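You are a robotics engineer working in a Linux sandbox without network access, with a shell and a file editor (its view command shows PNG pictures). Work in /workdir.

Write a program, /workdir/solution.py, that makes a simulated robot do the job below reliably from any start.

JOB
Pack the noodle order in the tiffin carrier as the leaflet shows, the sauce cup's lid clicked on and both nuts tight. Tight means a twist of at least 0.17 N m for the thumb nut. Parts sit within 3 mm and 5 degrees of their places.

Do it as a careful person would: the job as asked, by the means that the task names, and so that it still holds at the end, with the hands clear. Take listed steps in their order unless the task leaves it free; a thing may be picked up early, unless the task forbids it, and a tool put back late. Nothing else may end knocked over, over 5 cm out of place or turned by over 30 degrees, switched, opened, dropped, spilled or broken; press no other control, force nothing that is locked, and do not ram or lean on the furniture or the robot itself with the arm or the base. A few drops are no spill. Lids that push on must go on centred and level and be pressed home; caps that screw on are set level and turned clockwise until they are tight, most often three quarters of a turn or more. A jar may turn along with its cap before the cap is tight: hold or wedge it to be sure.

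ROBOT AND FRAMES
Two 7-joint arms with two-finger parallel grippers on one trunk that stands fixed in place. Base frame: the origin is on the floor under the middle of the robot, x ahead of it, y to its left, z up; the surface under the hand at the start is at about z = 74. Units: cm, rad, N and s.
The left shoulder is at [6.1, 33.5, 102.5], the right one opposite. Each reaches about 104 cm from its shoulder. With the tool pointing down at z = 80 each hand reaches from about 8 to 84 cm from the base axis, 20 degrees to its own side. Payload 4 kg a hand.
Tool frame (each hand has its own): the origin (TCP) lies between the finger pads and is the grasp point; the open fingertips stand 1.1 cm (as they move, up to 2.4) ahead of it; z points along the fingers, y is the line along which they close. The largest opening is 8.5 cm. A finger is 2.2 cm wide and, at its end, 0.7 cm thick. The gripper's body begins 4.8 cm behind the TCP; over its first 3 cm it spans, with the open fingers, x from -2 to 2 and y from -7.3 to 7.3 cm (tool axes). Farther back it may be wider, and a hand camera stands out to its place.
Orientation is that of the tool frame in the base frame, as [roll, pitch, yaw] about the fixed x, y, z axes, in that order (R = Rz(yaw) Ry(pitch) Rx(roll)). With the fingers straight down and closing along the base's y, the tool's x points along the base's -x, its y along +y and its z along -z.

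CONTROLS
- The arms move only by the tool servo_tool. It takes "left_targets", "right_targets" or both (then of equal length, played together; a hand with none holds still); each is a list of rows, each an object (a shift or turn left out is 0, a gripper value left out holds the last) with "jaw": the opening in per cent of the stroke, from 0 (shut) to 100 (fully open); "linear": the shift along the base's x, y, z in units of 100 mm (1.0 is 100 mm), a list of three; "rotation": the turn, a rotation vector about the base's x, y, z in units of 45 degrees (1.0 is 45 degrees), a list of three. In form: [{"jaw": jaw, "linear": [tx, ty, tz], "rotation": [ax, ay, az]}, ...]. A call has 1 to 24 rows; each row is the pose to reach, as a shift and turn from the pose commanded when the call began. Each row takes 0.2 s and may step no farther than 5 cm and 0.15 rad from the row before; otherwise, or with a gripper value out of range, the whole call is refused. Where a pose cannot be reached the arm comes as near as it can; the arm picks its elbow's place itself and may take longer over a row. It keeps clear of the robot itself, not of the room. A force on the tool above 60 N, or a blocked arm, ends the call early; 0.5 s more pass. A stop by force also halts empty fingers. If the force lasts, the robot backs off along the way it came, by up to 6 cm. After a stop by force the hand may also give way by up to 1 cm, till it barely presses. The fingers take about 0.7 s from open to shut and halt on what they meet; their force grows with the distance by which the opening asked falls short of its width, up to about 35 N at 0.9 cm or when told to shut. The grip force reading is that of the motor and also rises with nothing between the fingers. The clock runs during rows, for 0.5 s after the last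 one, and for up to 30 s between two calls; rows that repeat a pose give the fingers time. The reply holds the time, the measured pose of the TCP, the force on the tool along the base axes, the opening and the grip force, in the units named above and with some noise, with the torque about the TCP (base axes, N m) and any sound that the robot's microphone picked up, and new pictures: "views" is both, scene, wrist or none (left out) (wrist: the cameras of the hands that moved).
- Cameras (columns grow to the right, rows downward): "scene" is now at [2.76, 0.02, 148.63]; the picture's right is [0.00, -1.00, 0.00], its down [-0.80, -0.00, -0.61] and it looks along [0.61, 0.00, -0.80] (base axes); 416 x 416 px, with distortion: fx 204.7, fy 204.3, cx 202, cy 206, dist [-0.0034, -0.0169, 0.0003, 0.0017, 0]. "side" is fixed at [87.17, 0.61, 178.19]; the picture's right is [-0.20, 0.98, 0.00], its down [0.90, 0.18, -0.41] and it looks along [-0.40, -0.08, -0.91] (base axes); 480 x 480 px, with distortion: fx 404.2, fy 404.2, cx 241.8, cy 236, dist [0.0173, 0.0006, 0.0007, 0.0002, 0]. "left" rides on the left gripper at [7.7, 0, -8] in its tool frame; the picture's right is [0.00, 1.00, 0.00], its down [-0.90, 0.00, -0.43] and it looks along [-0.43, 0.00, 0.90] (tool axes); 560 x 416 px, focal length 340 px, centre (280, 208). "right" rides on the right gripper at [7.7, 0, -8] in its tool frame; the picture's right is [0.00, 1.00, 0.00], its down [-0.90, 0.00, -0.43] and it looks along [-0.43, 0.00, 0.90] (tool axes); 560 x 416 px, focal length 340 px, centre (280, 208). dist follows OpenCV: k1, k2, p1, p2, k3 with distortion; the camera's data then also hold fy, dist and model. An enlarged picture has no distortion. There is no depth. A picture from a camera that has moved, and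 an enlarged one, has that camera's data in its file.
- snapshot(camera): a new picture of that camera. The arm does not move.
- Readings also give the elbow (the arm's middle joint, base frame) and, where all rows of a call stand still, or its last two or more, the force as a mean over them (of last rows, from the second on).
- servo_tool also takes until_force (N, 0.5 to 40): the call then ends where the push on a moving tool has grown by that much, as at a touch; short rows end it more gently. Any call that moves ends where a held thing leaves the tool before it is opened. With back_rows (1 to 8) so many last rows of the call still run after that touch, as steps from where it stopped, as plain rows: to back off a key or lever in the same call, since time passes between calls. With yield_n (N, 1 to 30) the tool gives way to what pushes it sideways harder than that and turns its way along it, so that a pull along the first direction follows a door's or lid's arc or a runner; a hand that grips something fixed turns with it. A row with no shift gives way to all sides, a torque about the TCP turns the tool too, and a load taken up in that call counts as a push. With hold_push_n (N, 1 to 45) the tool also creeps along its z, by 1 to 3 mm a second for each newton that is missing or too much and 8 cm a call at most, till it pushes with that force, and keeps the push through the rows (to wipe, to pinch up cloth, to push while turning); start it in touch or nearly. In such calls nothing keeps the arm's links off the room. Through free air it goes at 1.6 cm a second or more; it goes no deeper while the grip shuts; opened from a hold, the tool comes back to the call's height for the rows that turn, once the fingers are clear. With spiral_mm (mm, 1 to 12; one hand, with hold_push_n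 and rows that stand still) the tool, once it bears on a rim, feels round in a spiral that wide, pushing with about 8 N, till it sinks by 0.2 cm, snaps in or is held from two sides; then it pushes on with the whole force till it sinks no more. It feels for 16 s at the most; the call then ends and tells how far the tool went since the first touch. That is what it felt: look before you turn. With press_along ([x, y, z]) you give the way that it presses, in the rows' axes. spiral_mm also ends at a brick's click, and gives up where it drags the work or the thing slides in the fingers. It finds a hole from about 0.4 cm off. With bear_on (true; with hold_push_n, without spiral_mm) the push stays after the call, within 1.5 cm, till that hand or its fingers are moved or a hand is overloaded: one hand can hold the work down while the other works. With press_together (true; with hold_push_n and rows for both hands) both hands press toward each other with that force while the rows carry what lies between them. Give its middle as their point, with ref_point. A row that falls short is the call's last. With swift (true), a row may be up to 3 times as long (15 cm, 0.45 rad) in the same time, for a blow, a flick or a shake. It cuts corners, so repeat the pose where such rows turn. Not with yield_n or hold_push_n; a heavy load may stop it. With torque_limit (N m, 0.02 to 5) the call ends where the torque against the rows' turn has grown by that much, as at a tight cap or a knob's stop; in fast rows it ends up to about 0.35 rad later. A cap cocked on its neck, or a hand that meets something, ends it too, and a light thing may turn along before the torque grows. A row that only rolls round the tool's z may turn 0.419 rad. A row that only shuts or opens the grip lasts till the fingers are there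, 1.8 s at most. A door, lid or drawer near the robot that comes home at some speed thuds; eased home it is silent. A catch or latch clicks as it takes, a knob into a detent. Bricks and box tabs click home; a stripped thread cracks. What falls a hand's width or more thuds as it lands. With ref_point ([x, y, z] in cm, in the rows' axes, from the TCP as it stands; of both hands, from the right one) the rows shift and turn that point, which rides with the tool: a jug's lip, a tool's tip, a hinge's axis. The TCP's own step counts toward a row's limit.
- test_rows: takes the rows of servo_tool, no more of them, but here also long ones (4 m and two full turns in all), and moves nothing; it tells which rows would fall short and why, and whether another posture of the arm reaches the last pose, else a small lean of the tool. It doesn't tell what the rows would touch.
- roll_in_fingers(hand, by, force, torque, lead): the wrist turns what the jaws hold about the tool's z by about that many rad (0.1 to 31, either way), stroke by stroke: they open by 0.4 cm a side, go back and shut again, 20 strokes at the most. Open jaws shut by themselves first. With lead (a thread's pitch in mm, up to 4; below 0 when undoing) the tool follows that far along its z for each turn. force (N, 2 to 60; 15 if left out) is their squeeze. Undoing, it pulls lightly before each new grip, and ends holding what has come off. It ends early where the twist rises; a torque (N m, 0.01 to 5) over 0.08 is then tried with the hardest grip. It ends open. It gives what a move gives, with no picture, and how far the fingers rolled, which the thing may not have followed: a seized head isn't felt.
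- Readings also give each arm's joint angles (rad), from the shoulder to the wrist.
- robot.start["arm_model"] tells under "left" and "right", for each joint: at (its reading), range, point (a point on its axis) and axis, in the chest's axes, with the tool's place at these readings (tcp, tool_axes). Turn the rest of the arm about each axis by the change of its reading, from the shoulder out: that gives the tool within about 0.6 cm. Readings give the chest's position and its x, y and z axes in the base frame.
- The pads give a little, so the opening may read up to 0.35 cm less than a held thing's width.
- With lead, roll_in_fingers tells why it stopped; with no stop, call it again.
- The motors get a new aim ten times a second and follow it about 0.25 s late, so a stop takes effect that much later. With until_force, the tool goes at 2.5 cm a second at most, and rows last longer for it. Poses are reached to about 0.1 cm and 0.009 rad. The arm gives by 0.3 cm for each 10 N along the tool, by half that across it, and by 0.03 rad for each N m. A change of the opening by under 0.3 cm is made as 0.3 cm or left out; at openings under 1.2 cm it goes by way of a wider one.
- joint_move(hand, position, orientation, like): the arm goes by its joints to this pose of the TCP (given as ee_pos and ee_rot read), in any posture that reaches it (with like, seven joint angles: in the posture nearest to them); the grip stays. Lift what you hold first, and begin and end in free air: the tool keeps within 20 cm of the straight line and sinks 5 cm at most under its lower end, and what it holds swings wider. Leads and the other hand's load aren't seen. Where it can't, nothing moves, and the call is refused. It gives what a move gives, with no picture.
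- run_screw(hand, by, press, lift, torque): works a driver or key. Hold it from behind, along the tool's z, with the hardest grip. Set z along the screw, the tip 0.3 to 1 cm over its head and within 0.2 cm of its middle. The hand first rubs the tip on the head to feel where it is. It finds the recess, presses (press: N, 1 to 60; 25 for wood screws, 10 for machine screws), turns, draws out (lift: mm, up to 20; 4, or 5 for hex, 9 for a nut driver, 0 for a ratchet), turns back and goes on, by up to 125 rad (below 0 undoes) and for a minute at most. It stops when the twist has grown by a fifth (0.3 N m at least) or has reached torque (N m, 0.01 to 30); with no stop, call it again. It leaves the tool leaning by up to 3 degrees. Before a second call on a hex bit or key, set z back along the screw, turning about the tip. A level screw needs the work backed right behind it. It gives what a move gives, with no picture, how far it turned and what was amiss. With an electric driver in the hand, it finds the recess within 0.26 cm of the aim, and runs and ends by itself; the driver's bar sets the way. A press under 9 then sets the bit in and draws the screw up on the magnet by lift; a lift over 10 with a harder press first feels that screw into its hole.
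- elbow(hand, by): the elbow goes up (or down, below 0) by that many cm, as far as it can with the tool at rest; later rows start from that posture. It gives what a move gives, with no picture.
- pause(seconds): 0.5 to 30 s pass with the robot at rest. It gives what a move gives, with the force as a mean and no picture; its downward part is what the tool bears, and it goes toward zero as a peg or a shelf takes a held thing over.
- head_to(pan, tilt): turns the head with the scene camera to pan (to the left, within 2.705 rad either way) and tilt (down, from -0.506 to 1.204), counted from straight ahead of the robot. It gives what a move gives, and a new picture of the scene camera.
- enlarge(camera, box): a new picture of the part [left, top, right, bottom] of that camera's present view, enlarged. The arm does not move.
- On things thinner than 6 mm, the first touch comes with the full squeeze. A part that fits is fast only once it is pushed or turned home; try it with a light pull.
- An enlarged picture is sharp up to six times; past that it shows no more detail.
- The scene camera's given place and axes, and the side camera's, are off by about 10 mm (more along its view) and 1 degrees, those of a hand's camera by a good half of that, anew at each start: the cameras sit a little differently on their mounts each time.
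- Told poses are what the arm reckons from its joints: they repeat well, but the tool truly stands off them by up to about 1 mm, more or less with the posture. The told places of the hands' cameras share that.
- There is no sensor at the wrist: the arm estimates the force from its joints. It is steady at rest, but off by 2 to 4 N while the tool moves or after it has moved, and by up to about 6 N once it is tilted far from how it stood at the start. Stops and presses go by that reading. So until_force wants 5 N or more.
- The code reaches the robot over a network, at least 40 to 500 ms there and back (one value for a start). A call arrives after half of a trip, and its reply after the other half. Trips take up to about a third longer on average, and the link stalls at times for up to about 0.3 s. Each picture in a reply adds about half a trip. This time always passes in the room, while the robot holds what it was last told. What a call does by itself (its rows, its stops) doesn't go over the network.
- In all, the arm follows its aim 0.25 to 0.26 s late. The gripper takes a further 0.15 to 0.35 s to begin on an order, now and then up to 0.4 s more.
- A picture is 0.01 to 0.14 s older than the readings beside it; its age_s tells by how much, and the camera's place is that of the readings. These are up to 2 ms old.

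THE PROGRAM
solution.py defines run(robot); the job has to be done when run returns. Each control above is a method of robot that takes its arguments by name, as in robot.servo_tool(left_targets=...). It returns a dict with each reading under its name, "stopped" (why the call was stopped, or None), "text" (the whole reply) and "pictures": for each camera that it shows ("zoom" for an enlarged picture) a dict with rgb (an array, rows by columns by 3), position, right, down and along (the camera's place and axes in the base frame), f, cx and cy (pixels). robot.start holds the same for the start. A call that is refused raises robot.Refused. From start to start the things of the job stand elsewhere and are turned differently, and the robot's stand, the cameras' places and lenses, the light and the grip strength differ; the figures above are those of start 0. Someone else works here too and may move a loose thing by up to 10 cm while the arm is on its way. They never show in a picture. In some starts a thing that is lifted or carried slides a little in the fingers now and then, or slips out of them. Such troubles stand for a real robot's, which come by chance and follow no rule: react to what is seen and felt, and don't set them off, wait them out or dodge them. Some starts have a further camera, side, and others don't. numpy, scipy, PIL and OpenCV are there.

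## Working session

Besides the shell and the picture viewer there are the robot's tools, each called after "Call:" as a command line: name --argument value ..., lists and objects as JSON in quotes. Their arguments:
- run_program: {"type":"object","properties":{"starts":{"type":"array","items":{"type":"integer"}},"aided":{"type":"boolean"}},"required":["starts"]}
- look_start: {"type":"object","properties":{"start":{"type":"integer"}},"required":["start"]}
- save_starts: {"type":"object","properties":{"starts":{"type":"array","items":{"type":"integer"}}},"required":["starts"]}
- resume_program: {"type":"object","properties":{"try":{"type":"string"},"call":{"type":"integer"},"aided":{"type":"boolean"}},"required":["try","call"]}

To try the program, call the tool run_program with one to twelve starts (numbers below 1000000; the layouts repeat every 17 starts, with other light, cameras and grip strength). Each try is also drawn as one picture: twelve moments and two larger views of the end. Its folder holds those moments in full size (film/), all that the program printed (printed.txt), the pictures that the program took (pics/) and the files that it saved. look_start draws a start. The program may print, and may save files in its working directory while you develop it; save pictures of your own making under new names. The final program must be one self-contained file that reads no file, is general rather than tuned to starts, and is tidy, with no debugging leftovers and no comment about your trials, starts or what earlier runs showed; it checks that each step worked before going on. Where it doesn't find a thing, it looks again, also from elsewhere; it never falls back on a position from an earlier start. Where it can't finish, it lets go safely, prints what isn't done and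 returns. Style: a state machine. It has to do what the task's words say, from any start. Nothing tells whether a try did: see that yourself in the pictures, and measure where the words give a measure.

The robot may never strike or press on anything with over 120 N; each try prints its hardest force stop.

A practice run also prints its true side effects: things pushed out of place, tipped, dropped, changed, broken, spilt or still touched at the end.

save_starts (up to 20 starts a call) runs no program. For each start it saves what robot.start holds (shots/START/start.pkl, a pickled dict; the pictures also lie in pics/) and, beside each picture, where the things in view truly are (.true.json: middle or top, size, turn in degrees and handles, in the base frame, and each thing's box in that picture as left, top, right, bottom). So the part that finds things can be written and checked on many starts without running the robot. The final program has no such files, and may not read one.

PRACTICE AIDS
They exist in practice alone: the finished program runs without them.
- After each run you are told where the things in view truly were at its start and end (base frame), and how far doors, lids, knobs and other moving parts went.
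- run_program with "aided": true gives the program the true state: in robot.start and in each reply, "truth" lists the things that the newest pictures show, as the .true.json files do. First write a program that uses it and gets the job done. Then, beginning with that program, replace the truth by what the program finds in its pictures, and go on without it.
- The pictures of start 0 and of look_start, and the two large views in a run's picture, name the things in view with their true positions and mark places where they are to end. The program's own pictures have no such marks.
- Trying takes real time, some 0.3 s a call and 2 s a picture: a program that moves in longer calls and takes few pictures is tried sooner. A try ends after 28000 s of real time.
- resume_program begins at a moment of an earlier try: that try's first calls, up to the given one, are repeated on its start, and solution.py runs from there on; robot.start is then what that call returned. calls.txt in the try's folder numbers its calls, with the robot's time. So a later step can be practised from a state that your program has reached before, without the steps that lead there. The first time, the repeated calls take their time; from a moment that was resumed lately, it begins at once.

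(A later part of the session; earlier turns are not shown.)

```bash
cd /workdir; cat dev/src/25* dev/src/30* dev/src/35*
```

```text
# ---------------------------------------------------------------- outlines
#
# An outline is a function of the eye's place, in the thing's axes. It gives an array with one row
# for each sample of an edge: its point, its tangent and its polarity (1: brighter on the outer
# side, -1: darker there, 0: either).

def ring(centre, radius, count, polarity=0):
    angle = (np.arange(count) + 0.5) * TURN / count
    cos, sin, zero = np.cos(angle), np.sin(angle), np.zeros(count)
    return np.c_[np.array(centre) + radius * np.c_[cos, sin, zero], -sin, cos, zero, zero + polarity]


def line(a, b, count, polarity=0):
    a, b = vec(*a), vec(*b)
    share = (np.arange(count)[:, None] + 0.5) / count
    return np.c_[a + share * (b - a), np.tile(unit(b - a), (count, 1)), np.full(count, polarity)]


def shifted(edges, *shift):
    return edges + np.r_[shift, 0, 0, 0, 0]


def flank(edges, radius, eye):
    """One side of a tube round these edges."""
    return np.c_[edges[:, :3] + radius * unit(np.cross(edges[:, :3] - eye, edges[:, 3:6])), edges[:, 3:]]


def lathe(profile, count, eye, polarity=0):
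    """The silhouette of a round convex body; its profile lists radii and heights from the bottom up."""
    profile, edges = np.array(profile), ring((0, 0, 0), 1, count, polarity)
    widening, rise = np.diff(profile, axis=0).T
    shown = ((edges[:, :2] @ eye[:2])[:, None] - profile[:-1, 0]) * rise > (eye[2] - profile[:-1, 1]) * widening
    radius, height = profile[np.c_[shown, np.ones(count)].argmax(1)].T
    return np.c_[edges[:, :2] * radius[:, None], height, edges[:, 3:]]


def oval(radius, height):
    return [(radius * math.sin(a), height * (1 - math.cos(a)) / 2) for a in np.linspace(0.2, 2.9, 20)]


def tab(side, inner, outer, half_width, top, thickness, count, eye):
    """The three free edges of a flat tab on the x axis, with the lower edges that show."""
    corners = [(side * x, side * y, top) for x, y in
               ((inner, -half_width), (outer, -half_width), (outer, half_width), (inner, half_width))]
    edges = np.vstack([line(a, b, count) for a, b in zip(corners, corners[1:])])
    facing = (unit(eye - edges[:, :3]) * np.cross(edges[:, 3:6], UP)).sum(1) > 0.15
    return np.vstack([edges, shifted(edges[facing], 0, 0, -thickness)])


def behind_drum(points, eye, radius, top):
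    """Which points an upright drum at the origin hides from an eye above it."""
    ray = eye - points
    rise = np.clip((top - points[:, 2]) / np.maximum(ray[:, 2], 1e-6), 0, 1)
    nearest = -(points[:, :2] * ray[:, :2]).sum(1) / np.maximum((ray[:, :2] ** 2).sum(1), 1e-9)
    passing = points[:, :2] + np.clip(nearest, 0, rise)[:, None] * ray[:, :2]
    return (points[:, 2] < top) & (np.linalg.norm(passing, axis=1) < radius)


def behind_rod(points, eye, a, b, radius):
    """Which points a thick rod from a to b hides."""
    beads = np.linspace(a, b, 9) - eye
    sight = points - eye
    apart = np.linalg.norm(np.cross(beads, unit(sight)[:, None]), axis=2)
    return (apart < radius).any(1)


# ---------------------------------------------------------------- pictures

class View:
    """A picture of a hand's camera, with the pose of that hand."""

    def __init__(self, picture, tool, mount):
        self.rgb = np.ascontiguousarray(picture['rgb'])
        self.f, self.centre = picture['f'], vec(picture['cx'], picture['cy']) - 0.5
        self.tool, self.mount = tool, mount
        self.log = cv2.GaussianBlur(np.log(self.rgb.astype(np.float32) + 25), (0, 0), 0.7)
        self.maps = {}
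        self.clear = np.pad(np.ones(np.array(self.rgb.shape[:2]) - 6, np.float32), 3)

    @property
    def camera(self):
        return self.tool @ self.mount

    def pixels(self, local):
        return self.centre + self.f * local[..., :2] / np.maximum(local[..., 2:], 0.5)

    def project(self, points):
        return self.pixels(self.camera.inv()(points))

    def sample(self, image, pixels):
        return cv2.remap(image, pixels.astype(np.float32), None, cv2.INTER_LINEAR)

    def shows(self, points):
        return self.sample(self.clear, self.project(points)[None])[0] > 0.5

    def cover(self, hull, pose):
        """Leaves out the part of the picture that this hull fills."""
        for row in hull:
            corners = self.project(pose(skin_of([row + vec(0, 0, 0, 0.08, 0.08, 0.08, 0)], 1.5 if row[6] else 20)))
            cv2.fillConvexPoly(self.clear, cv2.convexHull(corners.round().astype(np.int32)), 0)
        self.maps = {}
        return self

    def grain(self, blur):
        """Which way the edges run at each pixel, as a doubled angle, spread over about so many pixels."""
        level = round(2 * math.log2(max(blur, 1)))
        if level not in self.maps:
            dx, dy = (cv2.Sobel(self.log, -1, a, b, scale=1 / 8) for a, b in ((1, 0), (0, 1)))
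            xx, yy, xy = (dx * dx).sum(2), (dy * dy).sum(2), (dx * dy).sum(2)
            grain = np.dstack([xx - yy, 2 * xy]) * (self.clear / (xx + yy + 0.025 ** 2))[..., None]
            spread = 2 ** (level / 2)
            self.maps[level] = np.dstack([cv2.GaussianBlur(grain, (0, 0), spread) * math.hypot(1, spread / 1.5),
                                          self.clear])
        return self.maps[level]

    def tone(self):
        """Red over green, blue over green and brightness at each pixel, compared with the table's."""
        if 'tone' not in self.maps:
            red, green, blue = cv2.split(self.log)
            tone = np.dstack([red - green, blue - green, green])
            table = TABLETOP[self.shows(TABLETOP)]
            samples = self.sample(tone, self.project(table)[None])[0] if len(table) > 20 else tone[self.clear > 0]
            self.maps['tone'] = tone - np.median(samples, axis=0)
        return self.maps['tone']

    def likeness(self, colour):
        """How much each pixel is of this colour."""
        if colour not in self.maps:
            middle, spread = COLOURS[colour]
            likeness = np.clip((1.6 - (abs(self.tone() - middle) / spread).max(2)) / 0.6, 0, 1)
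            self.maps[colour] = np.dstack([likeness.astype(np.float32) * self.clear, self.clear])
        return self.maps[colour]

    def contrast(self, pixels, normals, polarity, offsets):
        """The strength of an edge at these offsets, half a pixel apart, along each normal."""
        steps = np.r_[offsets[0] - 0.5, offsets, offsets[-1] + 0.5]
        centres = pixels[:, None] + steps[:, None] * normals[:, None]
        along = 1.5 * np.c_[-normals[:, 1], normals[:, 0]][:, None]
        profile = sum(self.sample(self.log, centres + k * along) for k in (-1, 0, 1)) / 3
        slope = profile[:, 2:] - profile[:, :-2]
        wrong = (polarity[:, None] * slope.sum(2) < 0) | (self.sample(self.clear, centres[:, 1:-1]) < 1)
        return np.where(wrong, 0, np.linalg.norm(slope, axis=2))


def nudged(pose, frame, step):
    """The pose after a step: a shift along and a turn about the frame's axes."""
    return frame @ Pose(step[:3], turned(step[3:])) @ frame.inv() @ pose


def lattice(extent, spacing, *directions):
    """Steps that shift along the directions, up to the extent either way."""
    ticks = np.arange(-extent, extent + spacing / 2, spacing)
    shifts = np.array(list(itertools.product(ticks, repeat=len(directions)))) @ np.array(directions)
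    return np.c_[shifts, 0 * shifts]


def evidence(jobs, pose, steps, blur, frame=None, patches=()):
    """How well the views bear a thing out at each of these steps from the pose, give or take blur (cm).

    jobs holds pairs of an outline and a view, patches pairs of points on the thing and their colour.
    """
    frame = frame or Pose(pose.p)
    turns = frame.R @ Rotation.from_rotvec(steps[:, 3:]).as_matrix() @ frame.R.T
    axes, origins = turns @ pose.R, frame(steps[:, :3]) + turns @ (pose.p - frame.p)
    total, weight = np.zeros(len(steps)), np.full(len(steps), 0.3)
    for outline, view in jobs:
        camera = view.camera
        edges = outline(pose.inv()(camera.p))
        seen_at = camera.inv()(origins)
        extent = np.linalg.norm(edges[:, :3], axis=1).max()
        near = (abs(seen_at[:, :2]) - extent < (seen_at[:, 2:] + extent) * FIELD).all(1)
        if not near.any():
            continue
        into_camera, seen_at = axes[near].transpose(0, 2, 1) @ camera.R, seen_at[near, None]
        points, tangents = edges[:, :3] @ into_camera + seen_at, edges[:, 3:6] @ into_camera
        u, v = np.moveaxis(unit(tangents[..., :2] * points[..., 2:] - points[..., :2] * tangents[..., 2:]), 2, 0)
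        grain = view.sample(view.grain(blur * view.f / max(5, np.median(points[:, 0, 2]))), view.pixels(points))
        share = grain[..., 2].mean(1)
        score = (np.minimum(grain[..., 0] * (v * v - u * u) - 2 * grain[..., 1] * u * v, 1) * grain[..., 2]).mean(1)
        for spots, colour in patches:
            like, shown = view.sample(view.likeness(colour), view.pixels(spots @ into_camera + seen_at)).mean(1).T
            score = np.maximum(score, 0) * (0.1 + 0.9 * like / np.maximum(shown, 0.3))
        total[near] += score * share
        weight[near] += share ** 2
    return total / weight


def search(jobs, pose, slack, blurs, frame=None, patches=(), count=300):
    """Tries many poses within the slack (cm, rad), ever closer round the best. Gives the pose and its evidence."""
    frame = frame or Pose(pose.p)
    slack = np.maximum(vec(*slack), 1e-7)
    dice = np.random.default_rng(0)
    best, spread, score = np.zeros(6), slack, np.zeros(1)
    for blur in blurs:
        steps = best + spread * np.r_[np.zeros((1, 6)), dice.normal(size=(count, 6))]
        score = evidence(jobs, pose, steps, blur, frame, patches)
        order = np.argsort(0.01 * ((steps / slack) ** 2).sum(1) - score)
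        best, score = steps[order[0]], score[order[0]]
        spread = 0.3 * spread + 0.7 * np.sqrt(((steps[order[1:count // 20]] - best) ** 2).mean(0))
    return nudged(pose, frame, best), float(score)


class Trace:
    """An outline laid over a view, each sample matched to the likeliest edge within reach (cm)."""

    def __init__(self, outline, pose, view, reach):
        camera = view.camera
        edges = outline(pose.inv()(camera.p))
        edges = edges[view.shows(pose(edges[:, :3]))]
        self.view, self.points, self.polarity = view, pose(edges[:, :3]), edges[:, 6]
        self.pixels = view.project(self.points)
        if len(edges):
            outward = np.cross(self.points - camera.p, edges[:, 3:6] @ pose.R.T) @ camera.R
            outward /= np.linalg.norm(outward[:, :2], axis=1, keepdims=True)
            scale = view.f / camera.inv()(self.points)[:, 2]
            span = reach * float(np.median(scale)) + 1.5
            self.gain = scale[:, None] * outward @ camera.R.T
            self.miss, strength = self.match(outward[:, :2], span)
            self.trust = np.clip((strength - 0.012) / 0.05, 0, 1)
            self.spread = np.full(len(edges), max(0.6, span / 5))
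            self.borne_out = (abs(self.miss) < 0.8 + 0.02 * scale) & (strength > 0.03)

    def match(self, normals, span):
        offsets = np.arange(-math.ceil(span), math.ceil(span) + 0.1, 0.5)
        strength = self.view.contrast(self.pixels, normals, self.polarity, offsets)
        middle = strength[:, 1:-1]
        peaks = np.where((middle >= strength[:, :-2]) & (middle > strength[:, 2:]), middle, 0)
        best = (np.sqrt(peaks) * np.exp(-(offsets[1:-1] / span) ** 2)).argmax(1)
        before, top, after = (strength[np.arange(len(best)), best + k] for k in range(3))
        shift = 0.25 * (before - after) / np.minimum(before - 2 * top + after, -1e-6)
        return offsets[best + 1] + np.clip(shift, -0.5, 0.5), peaks[np.arange(len(best)), best]

    def rows(self, frame):
        """How far each sample moves in the picture for a step in the frame's axes."""
        return np.c_[self.gain @ frame.R, np.cross(self.points - frame.p, self.gain) @ frame.R]


def traces_of(jobs, pose, reach):
    traces = [Trace(outline, pose, view, reach) for outline, view in jobs]
    return [trace for trace in traces if len(trace.points) > 3]


def support(traces):
    """The share of the samples that lies on edges."""
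    return float(np.concatenate([t.borne_out for t in traces]).mean()) if traces else 0.0


def robust_step(traces, rows, slack, so_far):
    """The change of the unknowns that brings most samples onto their edges."""
    rows, slack = np.vstack(rows), np.maximum(vec(*slack), 1e-7)
    miss, trust, spread = (np.concatenate([getattr(t, name) for t in traces]) for name in ('miss', 'trust', 'spread'))
    step = np.zeros(len(slack))
    for softness in (3, 2, 1, 1, 1):
        weight = trust / (1 + ((miss - rows @ step) / (softness * spread)) ** 2) ** 2 / (2 * spread) ** 2
        step = np.linalg.solve(rows.T @ (rows * weight[:, None]) + np.diag(slack ** -2),
                               rows.T @ (weight * miss) - so_far / slack ** 2)
    return step


def fit(jobs, pose, slack, reaches, frame=None):
    """Draws a thing's outlines onto the edges nearby. Gives the pose and its support."""
    frame = frame or Pose(pose.p)
    so_far, traces = np.zeros(6), []
    for reach in reaches:
        traces = traces_of(jobs, pose, reach)
        if traces:
            step = robust_step(traces, [t.rows(frame) for t in traces], slack, so_far)
            pose, frame, so_far = nudged(pose, frame, step), frame.moved(frame.R @ step[:3]), so_far + step
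    return pose, support(traces)


# ---------------------------------------------------------------- the cameras' mounts

def pad_outline(shut):
    """The edges of the light strips on the finger pads, in tool axes."""
    half, top = (0.07, -1.34) if shut else (4.41, -2.65)
    edges = []
    for s in SIDES:
        inner, outer = s * half, s * (half + 0.5)
        edges += [line((1.1, inner, top + 0.1), (1.1, inner, top + 3.1), 24, s),
                  line((1.1, outer, top + 0.2), (1.1, outer, top + 2.3), 18, -s),
                  line((1.1, inner + s * 0.08, top), (1.1, outer - s * 0.08, top), 10, -s)]
        if shut:
            edges.append(line((1.1, outer + s * 0.05, top + 2.54), (1.1, outer + s * 0.35, top + 2.54), 10, -s))
        else:
            edges.append(line((1.1, inner - s * 0.25, top - 0.31), (1.1, inner + s * 0.05, top - 0.31), 6, -s))
    edges = np.vstack(edges)
    return lambda eye: edges


def best_shift(jobs, pose, shifts, blur):
    """The shift, each half of the outline on edges of its own polarity, that suits the views best."""
    score = np.zeros(len(shifts))
    for outline, view in jobs:
        edges = outline(None)
        points = pose(edges[:, :3])
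        scale = view.f / norm(points.mean(0) - view.camera.p)
        normals = blur * scale * unit((np.cross(points - view.camera.p, edges[:, 3:6] @ pose.R.T) @ view.camera.R)[:, :2])
        pixels = view.project(points + shifts[:, None, :3])
        image = cv2.GaussianBlur(view.log.mean(2), (0, 0), 0.6 * blur * scale)
        slope = edges[:, 6] * (view.sample(image, pixels + normals) - view.sample(image, pixels - normals))
        shown = view.sample(view.clear, pixels + 2 * normals) * view.sample(view.clear, pixels - 2 * normals)
        score += (np.sqrt(np.clip(slope, 0, 0.3)) * shown).mean(1)
    return pose.moved(shifts[score.argmax(), :3])


def mount_from_pads(shut_view, open_views):
    """How the camera sits on the hand, from where it sees the finger pads."""
    tool = shut_view.tool
    for view in open_views:
        view.tool = tool
    jobs = [(pad_outline(True), shut_view)] + [(pad_outline(False), view) for view in open_views]
    across, along = tool.R[:, 1], tool.R @ unit(vec(1.1, 0, 0) - CAMERA.p)
    pads = best_shift(jobs[:1], tool, lattice(1.6, 0.04, across, np.cross(across, along)), 0.05)
    pads = best_shift(jobs[1:], pads, lattice(1.6, 0.04, unit(pads((1.1, 0, 0)) - shut_view.camera.p)), 0.08)
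    pads, share = fit(jobs, pads, [1, 1, 1, 0.03, 0.03, 0.03], [0.25, 0.2, 0.15, 0.1, 0.05, 0.03, 0.02])
    return pads.inv() @ shut_view.camera, jobs, share


def refined_mount(mount, pad_jobs, jobs, pose):
    """Adds views of a thing at rest from several sides, which settle the camera's tilt."""
    so_far, traces = np.zeros(12), []
    slack = [0.3] * 3 + [0.02] * 3 + [2, 2, 0.15, 0, 0, 0.3]
    for reach in (0.6, 0.4, 0.3, 0.2, 0.12, 0.08, 0.05, 0.04):
        for _, view in jobs + pad_jobs:
            view.mount = mount
        pads = traces_of(pad_jobs, pad_jobs[0][1].tool, min(reach, 0.15))
        traces = traces_of(jobs, pose, reach)
        rows = [np.c_[-t.rows(t.view.tool), t.rows(Pose(pose.p)) * (t in traces)] for t in pads + traces]
        step = robust_step(pads + traces, rows, slack, so_far)
        mount, pose = nudged(mount, Pose((0, 0, 0)), step[:6]), nudged(pose, Pose(pose.p), step[6:])
        so_far += step
    return mount, pose
```

```bash
cd /workdir; cat dev/src/40* dev/src/50* dev/src/55*
```

```text
# ---------------------------------------------------------------- the parts
#
# Each part has its origin in the middle of its underside, z up and x along its length.

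TABLE = 74.0
TABLETOP = np.array([(x, y, TABLE) for x in np.arange(40, 86, 1.5) for y in np.arange(-48, 42, 1.5)])
ROD_X, ROD_RADIUS, ROD_TOP = 6.8, 0.298, 19.3
BASE_TOP = 0.83
TIN_RADIUS, TIN_TOP, TIN_FLOOR, TIN_PITCH, EAR_TOP = 5.43, 5.2, 0.7, 4.8, 4.2
BALL_RADIUS, BALL_PITCH = 1.33, 2.54
CUP_TOP, CAP_TOP, NUT_TOP, NEST_TOP = 2.82, 1.0, 1.37, 2.95
BAR_TOP, GRIP_AXIS = 2.1, 6.22
BOARD_TOP = 0.8

# Colours as View.tone gives them, and by how much they vary.
COLOURS = {
    'green': ((-0.24, -0.17, -0.33), (0.15, 0.13, 0.45)),
    'yellow': ((0.16, -0.50, -0.25), (0.08, 0.25, 0.35)),
    'red': ((0.48, -0.04, -0.75), (0.27, 0.09, 0.40)),
    'wood': ((0.26, -0.16, -0.40), (0.11, 0.10, 0.35)),
    'meat': ((0.12, -0.13, 0.00), (0.05, 0.06, 0.40)),
    'noodle': ((0.20, -0.65, 0.00), (0.08, 0.20, 0.45)),
    'sauce': ((0.68, -0.26, -0.40), (0.30, 0.26, 0.40)),
    'orange': ((0.41, -0.47, 0.10), (0.15, 0.30, 0.30)),
    'cream': ((0.02, -0.09, 0.47), (0.07, 0.08, 0.20)),
    'white': ((0.02, -0.04, 0.42), (0.06, 0.06, 0.25)),
    'black': ((0.00, 0.00, -0.60), (0.05, 0.06, 0.42)),
    'paper': ((0.05, -0.09, 0.00), (0.03, 0.04, 0.30)),
}


def rim_outline(eye):
    return np.vstack([flank(ring((0, 0, 5.05), 5.28, 72, s), s * 0.147, eye) for s in SIDES])


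def ear_outline(eye):
    ears = np.vstack([e for s in SIDES for e in (ring((s * ROD_X, 0, EAR_TOP), 0.45, 20),
                                                 tab(s, 5.9, 7.87, 1.05, EAR_TOP, 0.3, 8, eye))])
    return ears[~behind_drum(ears[:, :3], eye, 5.5, 5.3)]


def tin_outline(eye):
    return np.vstack([rim_outline(eye), ear_outline(eye)])


def rod_outline(eye, side, low, high, count):
    rod = line((side * ROD_X, 0, low), (side * ROD_X, 0, high), count)
    return np.vstack([flank(rod, s * ROD_RADIUS, eye) for s in SIDES])


def tip_outline(eye, side, length):
    axis = vec(side * ROD_X, 0, 0)
    chamfer = lathe([(ROD_RADIUS, ROD_TOP - length), (ROD_RADIUS, ROD_TOP - 0.17), (0.2, ROD_TOP)], 24, eye - axis)
    end = np.vstack([ring((0, 0, ROD_TOP), 0.2, 16), chamfer[chamfer[:, 2] > ROD_TOP - 0.2]])
    return np.vstack([shifted(end, *axis), rod_outline(eye, side, ROD_TOP - length, ROD_TOP - 0.2, 14)])


def base_outline(eye):
    return np.vstack([ring((0, 0, BASE_TOP), 5.58, 48)] + [tab(s, 5.7, 8.08, 1.27, 0.78, 0.7, 5, eye) for s in SIDES])


def frame_outline(eye):
    return np.vstack([base_outline(eye)] + [rod_outline(eye, s, 1.5, 19, 16) for s in SIDES])


def handle_outline(eye):
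    bar = np.vstack([e for s in SIDES for e in (ring((s * ROD_X, 0, BAR_TOP), 0.4, 16),
                                                tab(s, 3.6, 8.0, 1.19, BAR_TOP, 0.25, 10, eye))])
    bar = bar[~behind_rod(bar[:, :3], eye, (-3, 0, GRIP_AXIS), (3, 0, GRIP_AXIS), 0.85)]
    grip = line((-2, 0, GRIP_AXIS), (2, 0, GRIP_AXIS), 14)
    return np.vstack([bar] + [flank(grip, s * 0.79, eye) for s in SIDES])


def lid_outline(eye):
    return np.vstack([lathe([(5.4, 0.57), (5.4, 0.8)], 80, eye), lathe([(1.03, 1.15), (1.03, 2.26)], 24, eye, 1)])


def cup_outline(eye):
    wall = lathe([(2.05, 0), (2.4, 2.7)], 32, eye)
    return np.vstack([ring((0, 0, CUP_TOP), 2.45, 48, -1), ring((0, 0, CUP_TOP), 2.31, 48, 1), wall[wall[:, 2] < 1]])


def cap_outline(eye):
    return lathe([(2.75, 0), (2.75, 0.85), (2.68, CAP_TOP)], 60, eye)


def nut_outline(eye):
    return np.vstack([lathe([(1.2, 0), (1.2, 1.27), (1.1, NUT_TOP)], 40, eye, 1), ring((0, 0, NUT_TOP), 0.34, 10, 1)])


def skewer_outline(eye):
    balls = []
    for k in (-1, 0, 1):
        edges = ring((0, 0, 0), BALL_RADIUS, 36)
        centre = vec(k * BALL_PITCH, 0, BALL_RADIUS)
        facing = turned(lean_between(UP, unit(eye - centre)))
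        edges = np.c_[edges[:, :3] @ facing.T + centre, edges[:, 3:6] @ facing.T, edges[:, 6]]
        for other in {-1, 0, 1} - {k}:
            centre = vec(other * BALL_PITCH, 0, BALL_RADIUS)
            edges = edges[~behind_rod(edges[:, :3], eye, centre, centre, 1.1 * BALL_RADIUS)]
        balls.append(edges)
    return np.vstack(balls)


def nest_outline(eye):
    return lathe(oval(2.68, NEST_TOP), 48, eye)


def board_outline(eye):
    return np.vstack([tab(s, 0, 10, 4.25, BOARD_TOP, 0, 12, -UP) for s in SIDES])


def leaflet_face(across, up):
    return vec(-9.65 + 13.4 * up, 21 * across, 26.5 * up)


def leaflet_outline(eye):
    corners = [leaflet_face(*corner) for corner in ((-1, 0.5), (-1, 0), (1, 0), (1, 0.5))]
    return np.vstack([line(a, b, 16) for a, b in zip(corners, corners[1:])])


def leaflet_skin():
    face = [leaflet_face(across, up) for across in np.linspace(-1, 1, 31) for up in np.linspace(0, 1, 22)]
    ends = [leaflet_face(s, up) + vec(back, 0, 0) for s in SIDES for up in np.linspace(0, 1, 22)
            for back in np.arange(1.5, 19.3 * (1 - up) + 1, 1.5)]
    return np.array(face + ends)


def disc(radius, z, x=0.0):
    return np.vstack([ring((x, 0, z), radius * share, count)[:, :3] for share, count in ((0.4, 3), (1, 7))])


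class Shape:
    """What is known beforehand of a kind of part.

    Its patches tell where it has which colour, the first of them in its middle; one without is spotted
    by a ring. Its slack tells how far it may lie off level, where it can lie on the board.
    """

    def __init__(self, outline, hull, patches=(), cue=None, yaws=(0.0,), slack=(0, 0, 0), skin=None):
        self.outline, self.hull, self.patches, self.cue, self.yaws = outline, np.array(hull), patches, cue, yaws
        self.round = len(yaws) == 1
        self.slack = vec(0.4, 0.4, *slack, 0 if self.round else 0.07)
        self.skin = skin_of(self.hull) if skin is None else skin
        self.footprint = np.unique(skin_of(self.hull).round(1) * vec(1, 1, 0), axis=0)
        self.radius = float(np.linalg.norm(self.skin[:, :2], axis=1).max())
        self.height = float(self.skin[:, 2].max())


HALF_TURN = np.arange(20) * math.pi / 20
FRAME = Shape(frame_outline, [puck(5.58, 0, BASE_TOP), block((-8.1, -1.3, 0), (8.1, 1.3, 0.8))]
              + [puck(0.3, 0, ROD_TOP, s * ROD_X) for s in SIDES], cue=ring((0, 0, 0.6), 5.58, 24), yaws=HALF_TURN)
TIN = Shape(tin_outline, [puck(TIN_RADIUS, 0, TIN_TOP), block((-7.9, -1.1, 3.9), (7.9, 1.1, EAR_TOP))],
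            cue=ring((0, 0, 5.05), 5.28, 24), yaws=HALF_TURN,
            skin=np.vstack([ring((0, 0, z), r, 40)[:, :3] for r, z in ((5.13, 5.1), (5.43, 5.1), (5.3, 3), (5.3, 1))]
                           + [tab(s, 5.4, 7.9, 1.1, EAR_TOP, 0, 3, -UP)[:, :3] for s in SIDES]))
SKEWER = Shape(skewer_outline, [block((-3.7, -1.3, 0), (3.7, 1.3, 2.6)), block((-4.6, -0.2, 1.1), (4.6, 0.2, 1.5))],
               [(np.vstack([disc(0.7, BALL_RADIUS, k * BALL_PITCH) for k in (-1, 0, 1)]), 'meat')],
               yaws=HALF_TURN, slack=(0.4, 0, 0.15))
NEST = Shape(nest_outline, [puck(2.65, 0, NEST_TOP)], [(disc(1.7, 2.0), 'noodle')], slack=(0.4, 0, 0))
CUP = Shape(cup_outline, [puck(2.46, 0, CUP_TOP)], [(disc(1.2, 2.2), 'sauce')])
CAP = Shape(cap_outline, [puck(2.75, 0, CAP_TOP)], [(disc(1.9, 0.8), 'orange')])
LID = Shape(lid_outline, [puck(5.43, 0, 0.9), puck(1.0, 0, 2.4)],
            [(disc(0.45, 1.9), 'black'), (ring((0, 0, 0.8), 4.2, 12)[:, :3], 'cream')])
HANDLE = Shape(handle_outline, [block((-8, -1.2, 1.8), (8, 1.2, BAR_TOP)), block((-4.6, -1.2, 0), (4.6, 1.2, 1.8)),
                                block((-3.3, -0.8, BAR_TOP), (3.3, 0.8, 7.0))],
               [(line((-2, 0, GRIP_AXIS), (2, 0, GRIP_AXIS), 8)[:, :3], 'wood')], yaws=HALF_TURN)
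NUT = Shape(nut_outline, [puck(1.2, 0, NUT_TOP)], [(disc(0.7, 0.8), 'black')])
BOARD = Shape(board_outline, [block((-10, -4.25, 0), (10, 4.25, 0.5))],
              [(np.vstack([disc(3, BOARD_TOP, x) for x in (-6, 0, 6)]), 'white')], yaws=HALF_TURN)
LEAFLET = Shape(leaflet_outline, [block((-9.65, -21, 0), (25, 21, 26.5))],
                [(np.array([leaflet_face(a, up) for a in np.linspace(-0.95, 0.95, 10) for up in (0.03, 0.2)]), 'paper')],
                yaws=np.arange(-7, 8) * rad(4), skin=leaflet_skin())


class Part:
    """A thing on the table and where it was last seen."""

    def __init__(self, name, shape, pose=None):
        self.name, self.shape, self.pose = name, shape, pose
        self.packed = False

    def points(self):
        return self.pose(self.shape.skin)


# ---------------------------------------------------------------- finding things

CONVINCING = 0.3         # the least evidence on which a thing counts as seen


def worth_trying(shape, views, cells):
    """At which of these places on the table the views show the shape's ring, or the colour of its middle."""
    if shape.cue is not None:
        jobs = [(lambda eye: shape.cue, view) for view in views]
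        score = evidence(jobs, upright((0, 0, 0)), np.c_[cells, 0 * cells], 0.4)
        return score > max(0.15, 0.4 * score.max())
    spots, colour = shape.patches[0]
    likeness, shown = sum(view.sample(view.likeness(colour), view.project(cells + spots.mean(0))[:, None])[:, 0]
                          for view in views).T
    return likeness > 0.3 * shown + 0.1


def candidates(shape, views, low, high, count):
    """The poses between two corners of the table in which the views bear the shape out best, with their evidence."""
    spacing = max(0.6, shape.radius / 12)
    xs, ys = (np.arange(a, b, spacing) for a, b in zip(low[:2], high[:2]))
    cells = np.array([(x, y, TABLE) for x in xs for y in ys])
    kept = np.ones(len(cells), bool) if shape is LEAFLET else worth_trying(shape, views, cells)
    if not kept.any():
        return []
    sketch = shape.outline(vec(0.1, 0.1, 60))
    sketch = sketch[::math.ceil(len(sketch) / 45)]
    jobs, steps = [(lambda eye: sketch, view) for view in views], np.c_[cells, 0 * cells][kept]
    scores = np.zeros((len(shape.yaws), len(cells)))
    scores[:, kept] = [evidence(jobs, upright((0, 0, 0), yaw), steps, 0.75 * spacing, patches=shape.patches)
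                       for yaw in shape.yaws]
    score = scores.max(0).reshape(len(xs), len(ys))
    peaks = np.flatnonzero((score == cv2.dilate(score, np.ones((7, 7)))) & (score > max(0.02, 0.25 * score.max())))
    found = []
    for peak in sorted(peaks, key=lambda k: -score.flat[k])[:count]:
        pose = upright(cells[peak], shape.yaws[scores[:, peak].argmax()])
        jobs = [(shape.outline, view) for view in views]
        found.append(search(jobs, pose, shape.slack, (0.4, 0.3, 0.25, 0.2), pose, shape.patches, 120))
    return sorted(found, key=lambda entry: -entry[1])


def wall_colour(pose, views):
    """The colour of the outer wall of a tin at this pose."""
    votes = {'green': 0.0, 'yellow': 0.0, 'red': 0.0}
    wall = np.vstack([ring((0, 0, z), 5.28, 36)[:, :3] for z in (1.5, 2.5, 3.5)])
    for view in views:
        facing = (unit(pose.inv()(view.camera.p) - wall)[:, :2] * wall[:, :2]).sum(1) / 5.28
        for colour in votes:
            likeness = view.sample(view.likeness(colour), view.project(pose(wall))[None])[0, :, 0]
            votes[colour] += float(likeness @ np.maximum(facing - 0.15, 0))
    return max(votes, key=votes.get) if max(votes.values()) > 0.3 else 'unknown'


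def overlap(one, other):
    """Whether two parts would stand in each other."""
    if BOARD in (one.shape, other.shape):
        return False
    return any(gap(a.shape.hull, a.pose, b.pose(b.shape.hull[:1, :3])) < 0 or gap(a.shape.hull, a.pose, b.points()) < -0.7
               for a, b in ((one, other), (other, one)))


def identify(shape, parts, views, others, low, high):
    """For each of these parts of one shape the pose at which the views show it, clear of the others, or None."""
    found, poses = [], []
    for pose, score in candidates(shape, views, low, high, 4 + len(parts)):
        twin = Part('', shape, pose)
        clash = any(overlap(twin, part) for part in others + found)
        dbg('   candidate', parts[0].name, pose, '%.2f' % score, 'clash' * clash)  #D
        if score > CONVINCING and not clash:
            found.append(twin)
    for part in parts:
        matches = [twin for twin in found if shape is not TIN or wall_colour(twin.pose, views) in part.name]
        poses.append(matches[0].pose if matches else None)
        found = [twin for twin in found if twin not in matches[:1]]
    return poses


# ---------------------------------------------------------------- the table

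class Scene:
    """The things on the table, in the order in which they are best told apart."""

    LOW, HIGH = vec(28, -60), vec(97, 52)

    def __init__(self):
        self.lid, self.frame = Part('tiffin lid', LID), Part('frame', FRAME)
        self.tins = [Part(colour + ' tin', TIN) for colour in ('green', 'yellow', 'red')]
        self.leaflet, self.handle = Part('leaflet', LEAFLET), Part('handle', HANDLE)
        self.cup, self.cap = Part('sauce cup', CUP), Part('cup lid', CAP)
        self.nest, self.skewer = Part('noodle nest', NEST), Part('skewer', SKEWER)
        self.nuts = [Part('first nut', NUT), Part('second nut', NUT)]
        self.parts = [self.lid, *self.tins, self.frame, self.leaflet, self.handle, self.cup, self.cap,
                      self.nest, self.skewer, *self.nuts, Part('board', BOARD)]
        self.phantoms = []       # places where a close look has twice shown nothing
        self.covered = np.zeros((0, 2))      # where things have stood, so that there is table

    def known(self, *without):
        return [part for part in self.parts if part.pose is not None and part not in without]

    def points(self, *without):
        return np.vstack([np.zeros((0, 3))] + [part.points() for part in self.known(*without)])

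    def carrier(self):
        return [self.frame] + [part for part in self.parts if part.packed]

    def carrier_shape(self):
        """The frame as it looks with what is packed so far."""
        layers = [part for part in self.tins + [self.handle] if part.packed]
        if not layers:
            return FRAME
        top, tin = layers[-1], layers[:3][-1]
        height = top.pose.p[2] - TABLE

        def outline(eye):
            rods = [rod_outline(eye, s, min(height + 5.2, ROD_TOP - 1), ROD_TOP - 0.2, 12) for s in SIDES]
            return np.vstack([shifted(top.shape.outline(eye - height * UP), 0, 0, height)] + rods)
        return Shape(outline, FRAME.hull, cue=shifted(TIN.cue, 0, 0, tin.pose.p[2] - TABLE), yaws=HALF_TURN)

    def move_carrier(self, pose):
        """Notes where the frame stands now, and with it all that is packed."""
        old = self.frame.pose or pose
        change = upright(pose.p, old.yaw + wrap(pose.yaw - old.yaw, math.pi)) @ old.inv()
        for part in self.carrier():
            part.pose = change @ (part.pose or pose)

    def rod(self, sign):
        """Which end of the frame's x axis lies to the left (1) or the right (-1)."""
        return 1 if sign * self.frame.pose.R[1, 0] > 0 else -1

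    def recognise(self, parts, views, low=LOW, high=HIGH):
        """Finds these loose parts in the views. Gives those that aren't there."""
        missing = []
        for shape, group in itertools.groupby([part for part in self.parts if part in parts], lambda part: part.shape):
            group = list(group)
            others = self.known(*group, *(self.carrier() if shape is FRAME else ()))
            others += [phantom for phantom in self.phantoms if phantom.shape is shape]
            if shape is LEAFLET:
                poses = identify(shape, group, views, [], vec(70, -35), vec(110, 30))
            else:
                poses = identify(self.carrier_shape() if shape is FRAME else shape, group, views, others, low, high)
            for part, pose in zip(group, poses):
                if pose is None:
                    missing.append(part)
                elif shape is FRAME:
                    self.move_carrier(pose)
                else:
                    part.pose = pose
                    if shape is not LEAFLET:
                        self.covered = np.vstack([self.covered, part.points()[:, :2]])
        return missing

    def refine(self, views):
        """Sets the loose things where these views show them best."""
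        for part in self.known():
            shape = part.shape
            part.pose = search([(shape.outline, view) for view in views], part.pose, shape.slack,
                               (0.3, 0.25, 0.2, 0.15), part.pose, shape.patches, 120)[0]

    def rooms(self, part, poses):
        """How much room the part would have round it in each of these poses; none where the table may end."""
        taken = cKDTree(np.vstack([other.pose(other.shape.footprint)[:, :2] for other in self.known(part)]))
        sides, inset = ConvexHull(self.covered).equations, min(part.shape.radius, 5.5)
        return [float(taken.query(pose(part.shape.footprint)[:, :2])[0].min())
                if (sides @ vec(*pose.p[:2], 1)).max() < -inset else 0.0 for pose in poses]
```

```bash
cd /workdir; cat dev/src/60*; cat dev/lg.sh dev/build.py
```

```text
# ---------------------------------------------------------------- ways to hold the parts

ALL_ROUND = np.arange(24) * TURN / 24
EITHER_WAY = (0.0, math.pi)
PITCHES = (0.0, 0.35, -0.35, 0.55, -0.55, 0.75, -0.75)


class Grip:
    """A pose of the tool in a part's axes, in which the fingertips reach down to a given point."""

    def __init__(self, point, width, yaw=0.0, pitch=0.0, packs=True):
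        axes = rz(yaw) @ DOWN @ turned([0, pitch, 0])
        tip = vec(-0.65 * np.sign(pitch), 0, tips_ahead(width))
        self.pose = Pose(vec(*point) + 0.45 * abs(math.sin(pitch)) * UP - axes @ tip, axes)
        self.packs = packs
        self.effort = abs(pitch) * (5 if pitch > 0 else 9)      # a low camera sees the part badly

    def rolled(self, angle, height):
        """This grip, swung about a level bar that runs along the part at this height."""
        self.pose = Pose(height * UP, turned([angle, 0, 0])) @ self.pose.up(-height)
        self.effort += 5 * abs(angle)
        return self


class Hold:
    """How a kind of part is held: its width in the fingers, the opening asked, its grips, and how it may slide."""

    def __init__(self, width, squeeze, grips, play):
        self.width, self.squeeze, self.grips, self.play = width, squeeze, grips, vec(*play)
        self.narrow, self.wide = width + 0.95, width + 2.3

    def fits(self, opening):
        """Whether fingers that stand this far apart have the part between them."""
        return max(self.squeeze + 0.12, self.width - 0.45) < opening < self.width + 0.45


def round_hold(width, squeeze, tips, steepest=0.0):
    grips = [Grip((0, 0, tips), width, 0, pitch, abs(pitch) <= steepest) for pitch in PITCHES]
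    return Hold(width, squeeze, grips, (0.3, 0.05, 0.2, 0.01, 0.04, 0))


HOLDS = {
    FRAME: Hold(0.58, 0, [Grip((ROD_X, 0, 14.8), 0.58, s * math.pi / 2, pitch) for pitch in PITCHES[:3] for s in SIDES],
                (0, 0, 0.2, 0.02, 0.04, 0.05)),
    TIN: Hold(0.48, 0, [Grip(5.16 * heading(math.pi / 2 + off) + 2 * UP, 0.48, off + flip, pitch, not (off or pitch))
                        for pitch in PITCHES for off in (0, 0.45, -0.45, 0.9, -0.9) for flip in EITHER_WAY],
              (0.03, 0.02, 0.3, 0.006, 0.04, 0.05)),
    SKEWER: Hold(2.56, 2.32, [Grip((0, 0, 0.95), 2.56, s * 0.32, pitch, not pitch) for pitch in PITCHES for s in SIDES],
                 (0.3, 0.08, 0.2, 0, 0.05, 0.05)),
    HANDLE: Hold(1.57, 0, [Grip((0, 0, 4.4), 1.57, 0, pitch, abs(pitch) < 0.4) for pitch in PITCHES]
                 + [Grip((0, 0, 4.4), 1.57, packs=abs(roll) < 0.4).rolled(roll, GRIP_AXIS) for roll in PITCHES[1:5]],
                 (0.3, 0.04, 0.2, 0.03, 0.04, 0.01)),
    NEST: round_hold(5.15, 4.9, 1.0), CUP: round_hold(4.8, 4.5, 1.1), CAP: round_hold(5.47, 5.2, 0.2),
    LID: round_hold(2.03, 0, 1.15, 0.35), NUT: round_hold(2.35, 0, 0.3),
}


# ---------------------------------------------------------------- room to move

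ENTRY = TABLE + ROD_TOP + 1.3        # the height at which a part passes over the rods


class Body:
    """The room that a hand takes up, with what it carries."""

    def __init__(self, opening, load=None, held=None):
        self.solids = [(gripper_hull(opening), Pose((0, 0, 0)))] + ([(load.hull, held)] if load else [])

    def gap(self, pose, points):
        return min(gap(hull, pose @ offset, points) for hull, offset in self.solids)

    def lowest(self, pose):
        return min(lowest(hull, pose @ offset) for hull, offset in self.solids)


def route(arm, goal, body, points, floor):
    """Rows that lead up, across with the body above the floor, and down to the goal."""

    def climb(pose, extra, inward):
        """The highest pose in reach above this one, and the nearest one from which to cross."""
        height = pose.p[2] + max(0.0, floor + extra - body.lowest(pose))
        while pose.p[2] < height - 0.01 and arm.stretch(pose.up(1)) > 0.5:
            pose = pose.at_height(min(height, pose.p[2] + 1))
        inwards = -heading(bearing(arm.wrist_of(pose)))
        options = [pose.at_height(height).moved(by * inwards) for by in range(inward, 30)]
        return pose, next((option for option in options if arm.stretch(option) > 0.3), options[0])

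    def passable(rows, wanted):
        return all(arm.stretch(row) > -0.2 for row in rows) and all(body.gap(row, points) > wanted for row in rows)

    if norm((goal.p - arm.pose.p)[:2]) < 6 and abs(arm.wound_yaw(goal) - arm.yaw_now()) < 0.4:
        if passable(arm.path([goal], 1.0), min(1.5, body.gap(arm.pose, points), body.gap(goal, points)) - 0.2):
            return arm.path([goal], 2.0)
    for extra, inward in ((0, 0), (3, 0), (0, 10), (7, 0), (4, 12), (0, 20), (9, 12), (9, 22), (16, 12)):
        (top, start), (over, end) = climb(arm.pose, extra, inward), climb(goal, extra, inward)
        goals = [top, start, end, over, goal]
        wanted = min(1.2, body.gap(top, points) - 0.1, body.gap(over, points) - 0.1)
        crossing = arm.path(goals[:4], 2.0, unwind=end)[len(arm.path(goals[:1], 2.0)) - 1:]
        if passable(crossing, wanted):
            return arm.path(goals, unwind=end)
    raise Setback('the %s arm has no free way' % arm.side)


def viewpoints(arm, target, distance, points):
    """Poses from which the camera has the target in the middle of its picture, each with its awkwardness."""
    body, found = Body(STROKE), []
    for pitch, yaw in itertools.product((0, 0.25, -0.25, 0.5, -0.5), ALL_ROUND):
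        axes = rz(yaw) @ DOWN @ turned([0, pitch, 0])
        pose = Pose(target - axes @ CAMERA(vec(0, 0, distance)), axes)
        if arm.margin(pose) > 1.5 and arm.sign * pose.p[1] > FAR_SIDE and body.gap(pose, points) > 3:
            found.append((pose, 4 * abs(pitch) + 0.3 * abs(arm.wound_yaw(pose) - arm.yaw_now())))
    return found


# ---------------------------------------------------------------- planning a carry

def hover_height(shape, grip, opening):
    """How far above its grip the open hand just clears the part."""
    return shape.height + 0.8 - lowest(finger_hull(opening)[[0, 5]], grip.pose)


class Plan:
    """An arm takes a part that lies at start, by a grip and with an opening, and brings it to target."""

    def __init__(self, arm, part, grip, opening, start, target, packs):
        self.arm, self.part, self.grip, self.opening = arm, part, grip, opening
        self.start, self.target, self.packs = start, target, packs
        self.hold = HOLDS[part.shape]


class Planner:
    """Works out how a part is best carried."""

    def __init__(self, arms, scene, part):
        self.scene, self.part, self.hold = scene, part, HOLDS[part.shape]
        self.points = scene.points(part)
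        self.spins = [upright((0, 0, 0), yaw) for yaw in (ALL_ROUND if part.shape.round else EITHER_WAY)]
        self.holders = list(itertools.product(arms, self.hold.grips))
        self.hulls = {opening: gripper_hull(opening) for opening in (self.hold.wide, self.hold.narrow)}
        self.takes = self.takes_at(part.pose, self.holders)

    def cost(self, arm, tool, rise, opening, least_gap):
        """What speaks against coming down to this pose from so much higher."""
        margin = min(arm.margin(tool), arm.margin(tool.up(rise)))
        if margin < 0.8 or arm.sign * tool.p[1] < FAR_SIDE or lowest(self.hulls[opening], tool) < TABLE + 0.1:
            return math.inf
        room = gap(self.hulls[opening], tool, self.points)
        if room < least_gap:
            return math.inf
        return (0.4 * max(0, 3 - margin) + 0.8 * max(0, 2 - room) + 0.05 * max(0, -arm.sign * tool.p[1])
                + 0.15 * abs(arm.wound_yaw(tool) - math.pi) + 0.7 * (opening == self.hold.narrow))

    def ways(self, pose, holders, rise, openings, least_gap):
        """For each arm and grip that can get there: the cost, the part's pose as they face it, and the opening."""
        ways = {}
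        for arm, grip in holders:
            best = min(((self.cost(arm, pose @ spin @ grip.pose, rise(grip), opening, least_gap), pose @ spin, opening)
                        for spin in self.spins for opening in openings), key=lambda way: way[0])
            if best[0] < math.inf:
                ways[arm, grip] = best
        return ways

    def takes_at(self, pose, holders):
        return self.ways(pose, holders, lambda grip: hover_height(self.part.shape, grip, self.hold.wide),
                         (self.hold.wide, self.hold.narrow), 0.3)

    def carry(self, takes, places, packs):
        """The cheapest plan that joins one of the takes to one of the places."""
        holders = [holder for holder in takes if holder in places]
        if not holders:
            return None
        arm, grip = best = min(holders, key=lambda holder: takes[holder][0] + places[holder][0] + holder[1].effort)
        return Plan(arm, self.part, grip, takes[best][2], takes[best][1], places[best][1], packs)

    def set_down(self, spot):
        return self.carry(self.takes, self.ways(spot, self.takes, lambda grip: 3, [self.hold.narrow], 0.8), False)

    def pack(self, target, at_once=True):
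        """The plan that packs the part, or else one that lays it where it can be taken to be packed."""
        places = self.ways(target, [(arm, grip) for arm, grip in self.holders if grip.packs],
                           lambda grip: ENTRY - target.p[2], [self.hold.narrow], 0.1)
        plan = self.carry(self.takes, places, True) if at_once else None
        if plan or not places or not self.takes:
            return plan
        crews = [{arm for arm, _ in ways} for ways in (places, self.takes)]
        spots = [pose for pose in table_grid(72, 45, 1.5, self.part.shape.yaws[::5])
                 if all(any(arm.spare(pose.p + 10 * UP) > 3 for arm in crew) for crew in crews)]
        spots = [(0.04 * (norm(pose.p - self.part.pose.p) + norm(pose.p - target.p)) - min(room, 6), pose)
                 for pose, room in zip(spots, self.scene.rooms(self.part, spots)) if room > 1.5]
        for _, spot in sorted(spots, key=lambda entry: entry[0])[:40]:
            plan = self.takes_at(spot, places) and self.set_down(spot)
            if plan:
                return plan
        return None


def table_grid(depth, width, spacing, yaws):
    return [upright((x, y, TABLE), yaw) for x in np.arange(38, depth, spacing)
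            for y in np.arange(-width, width, spacing) for yaw in yaws]


class Stations:
    """Rates the places where the frame might stand while it is packed."""

    def __init__(self, arms, scene):
        self.arms, self.scene = arms, scene
        self.points = scene.points(scene.frame, scene.tins[0])
        self.fingers = finger_hull(HOLDS[TIN].narrow)
        self.shares = vec(*(np.mean([arm.sign * part.pose.p[1] > 0 for part in scene.known()]) for arm in arms))

    def rating(self, pose, least):
        """How well the arms get at a frame that stands so, or None where they have less to spare than this."""
        askew = wrap(pose.yaw - math.pi / 2, math.pi)
        pose = upright(pose.p, math.pi / 2 + askew)
        first_tin = pose @ HOLDS[TIN].grips[0].pose.up(BASE_TOP)
        spots = pose([(ROD_X, 0, 23.3), (-ROD_X, 0, 23.3), (0, 0, 27.5), (0, 5.2, 25)])
        spare = np.array([[arm.spare(spot) for spot in spots] for arm in self.arms])
        needed = min(spare[0, 0], spare[1, 1], spare[:, 2].max())
        if needed < least or abs(askew) > rad(32):
            return None
        room = gap(self.fingers, first_tin, self.points)
        if room < least - 0.4:
            return None
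        return min(needed, 2.5) + min(room, 1.5) + float(self.shares @ np.clip(spare, 0, 2).sum(1)) - abs(askew)

    def suits(self):
        return self.rating(self.scene.frame.pose, 0.85) is not None

    def plan(self):
        """The plan that sets the frame at the best of them."""
        frame = self.scene.frame
        rated = [(self.rating(pose, 1.1), pose) for pose in table_grid(68, 12, 0.7, np.radians((75, 90, 105)))]
        rated = [(rating, pose) for rating, pose in rated if rating is not None]
        rooms = self.scene.rooms(frame, [pose for _, pose in rated])
        stations = [(rating + 2 * min(room, 1.5) + 0.4 * min(room, 5) - 0.03 * norm(pose.p - frame.pose.p), pose)
                    for (rating, pose), room in zip(rated, rooms) if room > 0.7]
        planner = Planner(self.arms, self.scene, frame)
        plans = (planner.set_down(pose) for _, pose in sorted(stations, key=lambda entry: -entry[0])[:40])
        return next(filter(None, plans), None)
#!/bin/bash
# lg.sh run from to [grep]
awk -v a=$2 -v b=$3 '$1>=a && $1<=b' /workdir/runs/$1*/log.txt | sed -E 's/q467.*sw [-0-9]*//; s/([0-9]\.[0-9]{3})[0-9]+/\1/g; s/ +/ /g; s/\[ /[/g; s/ \]/]/g' | grep -E "${4:-.}" | cut -c1-${W:-230}
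import sys,glob,re
# build.py [final] [test.py]
final='final' in sys.argv
extra=[a for a in sys.argv[1:] if a.endswith('.py')]
s=''.join(open(f).read() for f in sorted(glob.glob('/workdir/dev/src/*.py'))+extra)
if final:
    s='\n'.join(l for l in s.split('\n') if not l.rstrip().endswith('#D'))
    s=re.sub(r'\n{4,}','\n\n\n',s).strip('\n')+'\n'
open('/workdir/solution.py','w').write(s)
compile(s,'solution.py','exec')
```

```bash
cd /workdir; python3 dev/build.py
```

```text
(no output)
```

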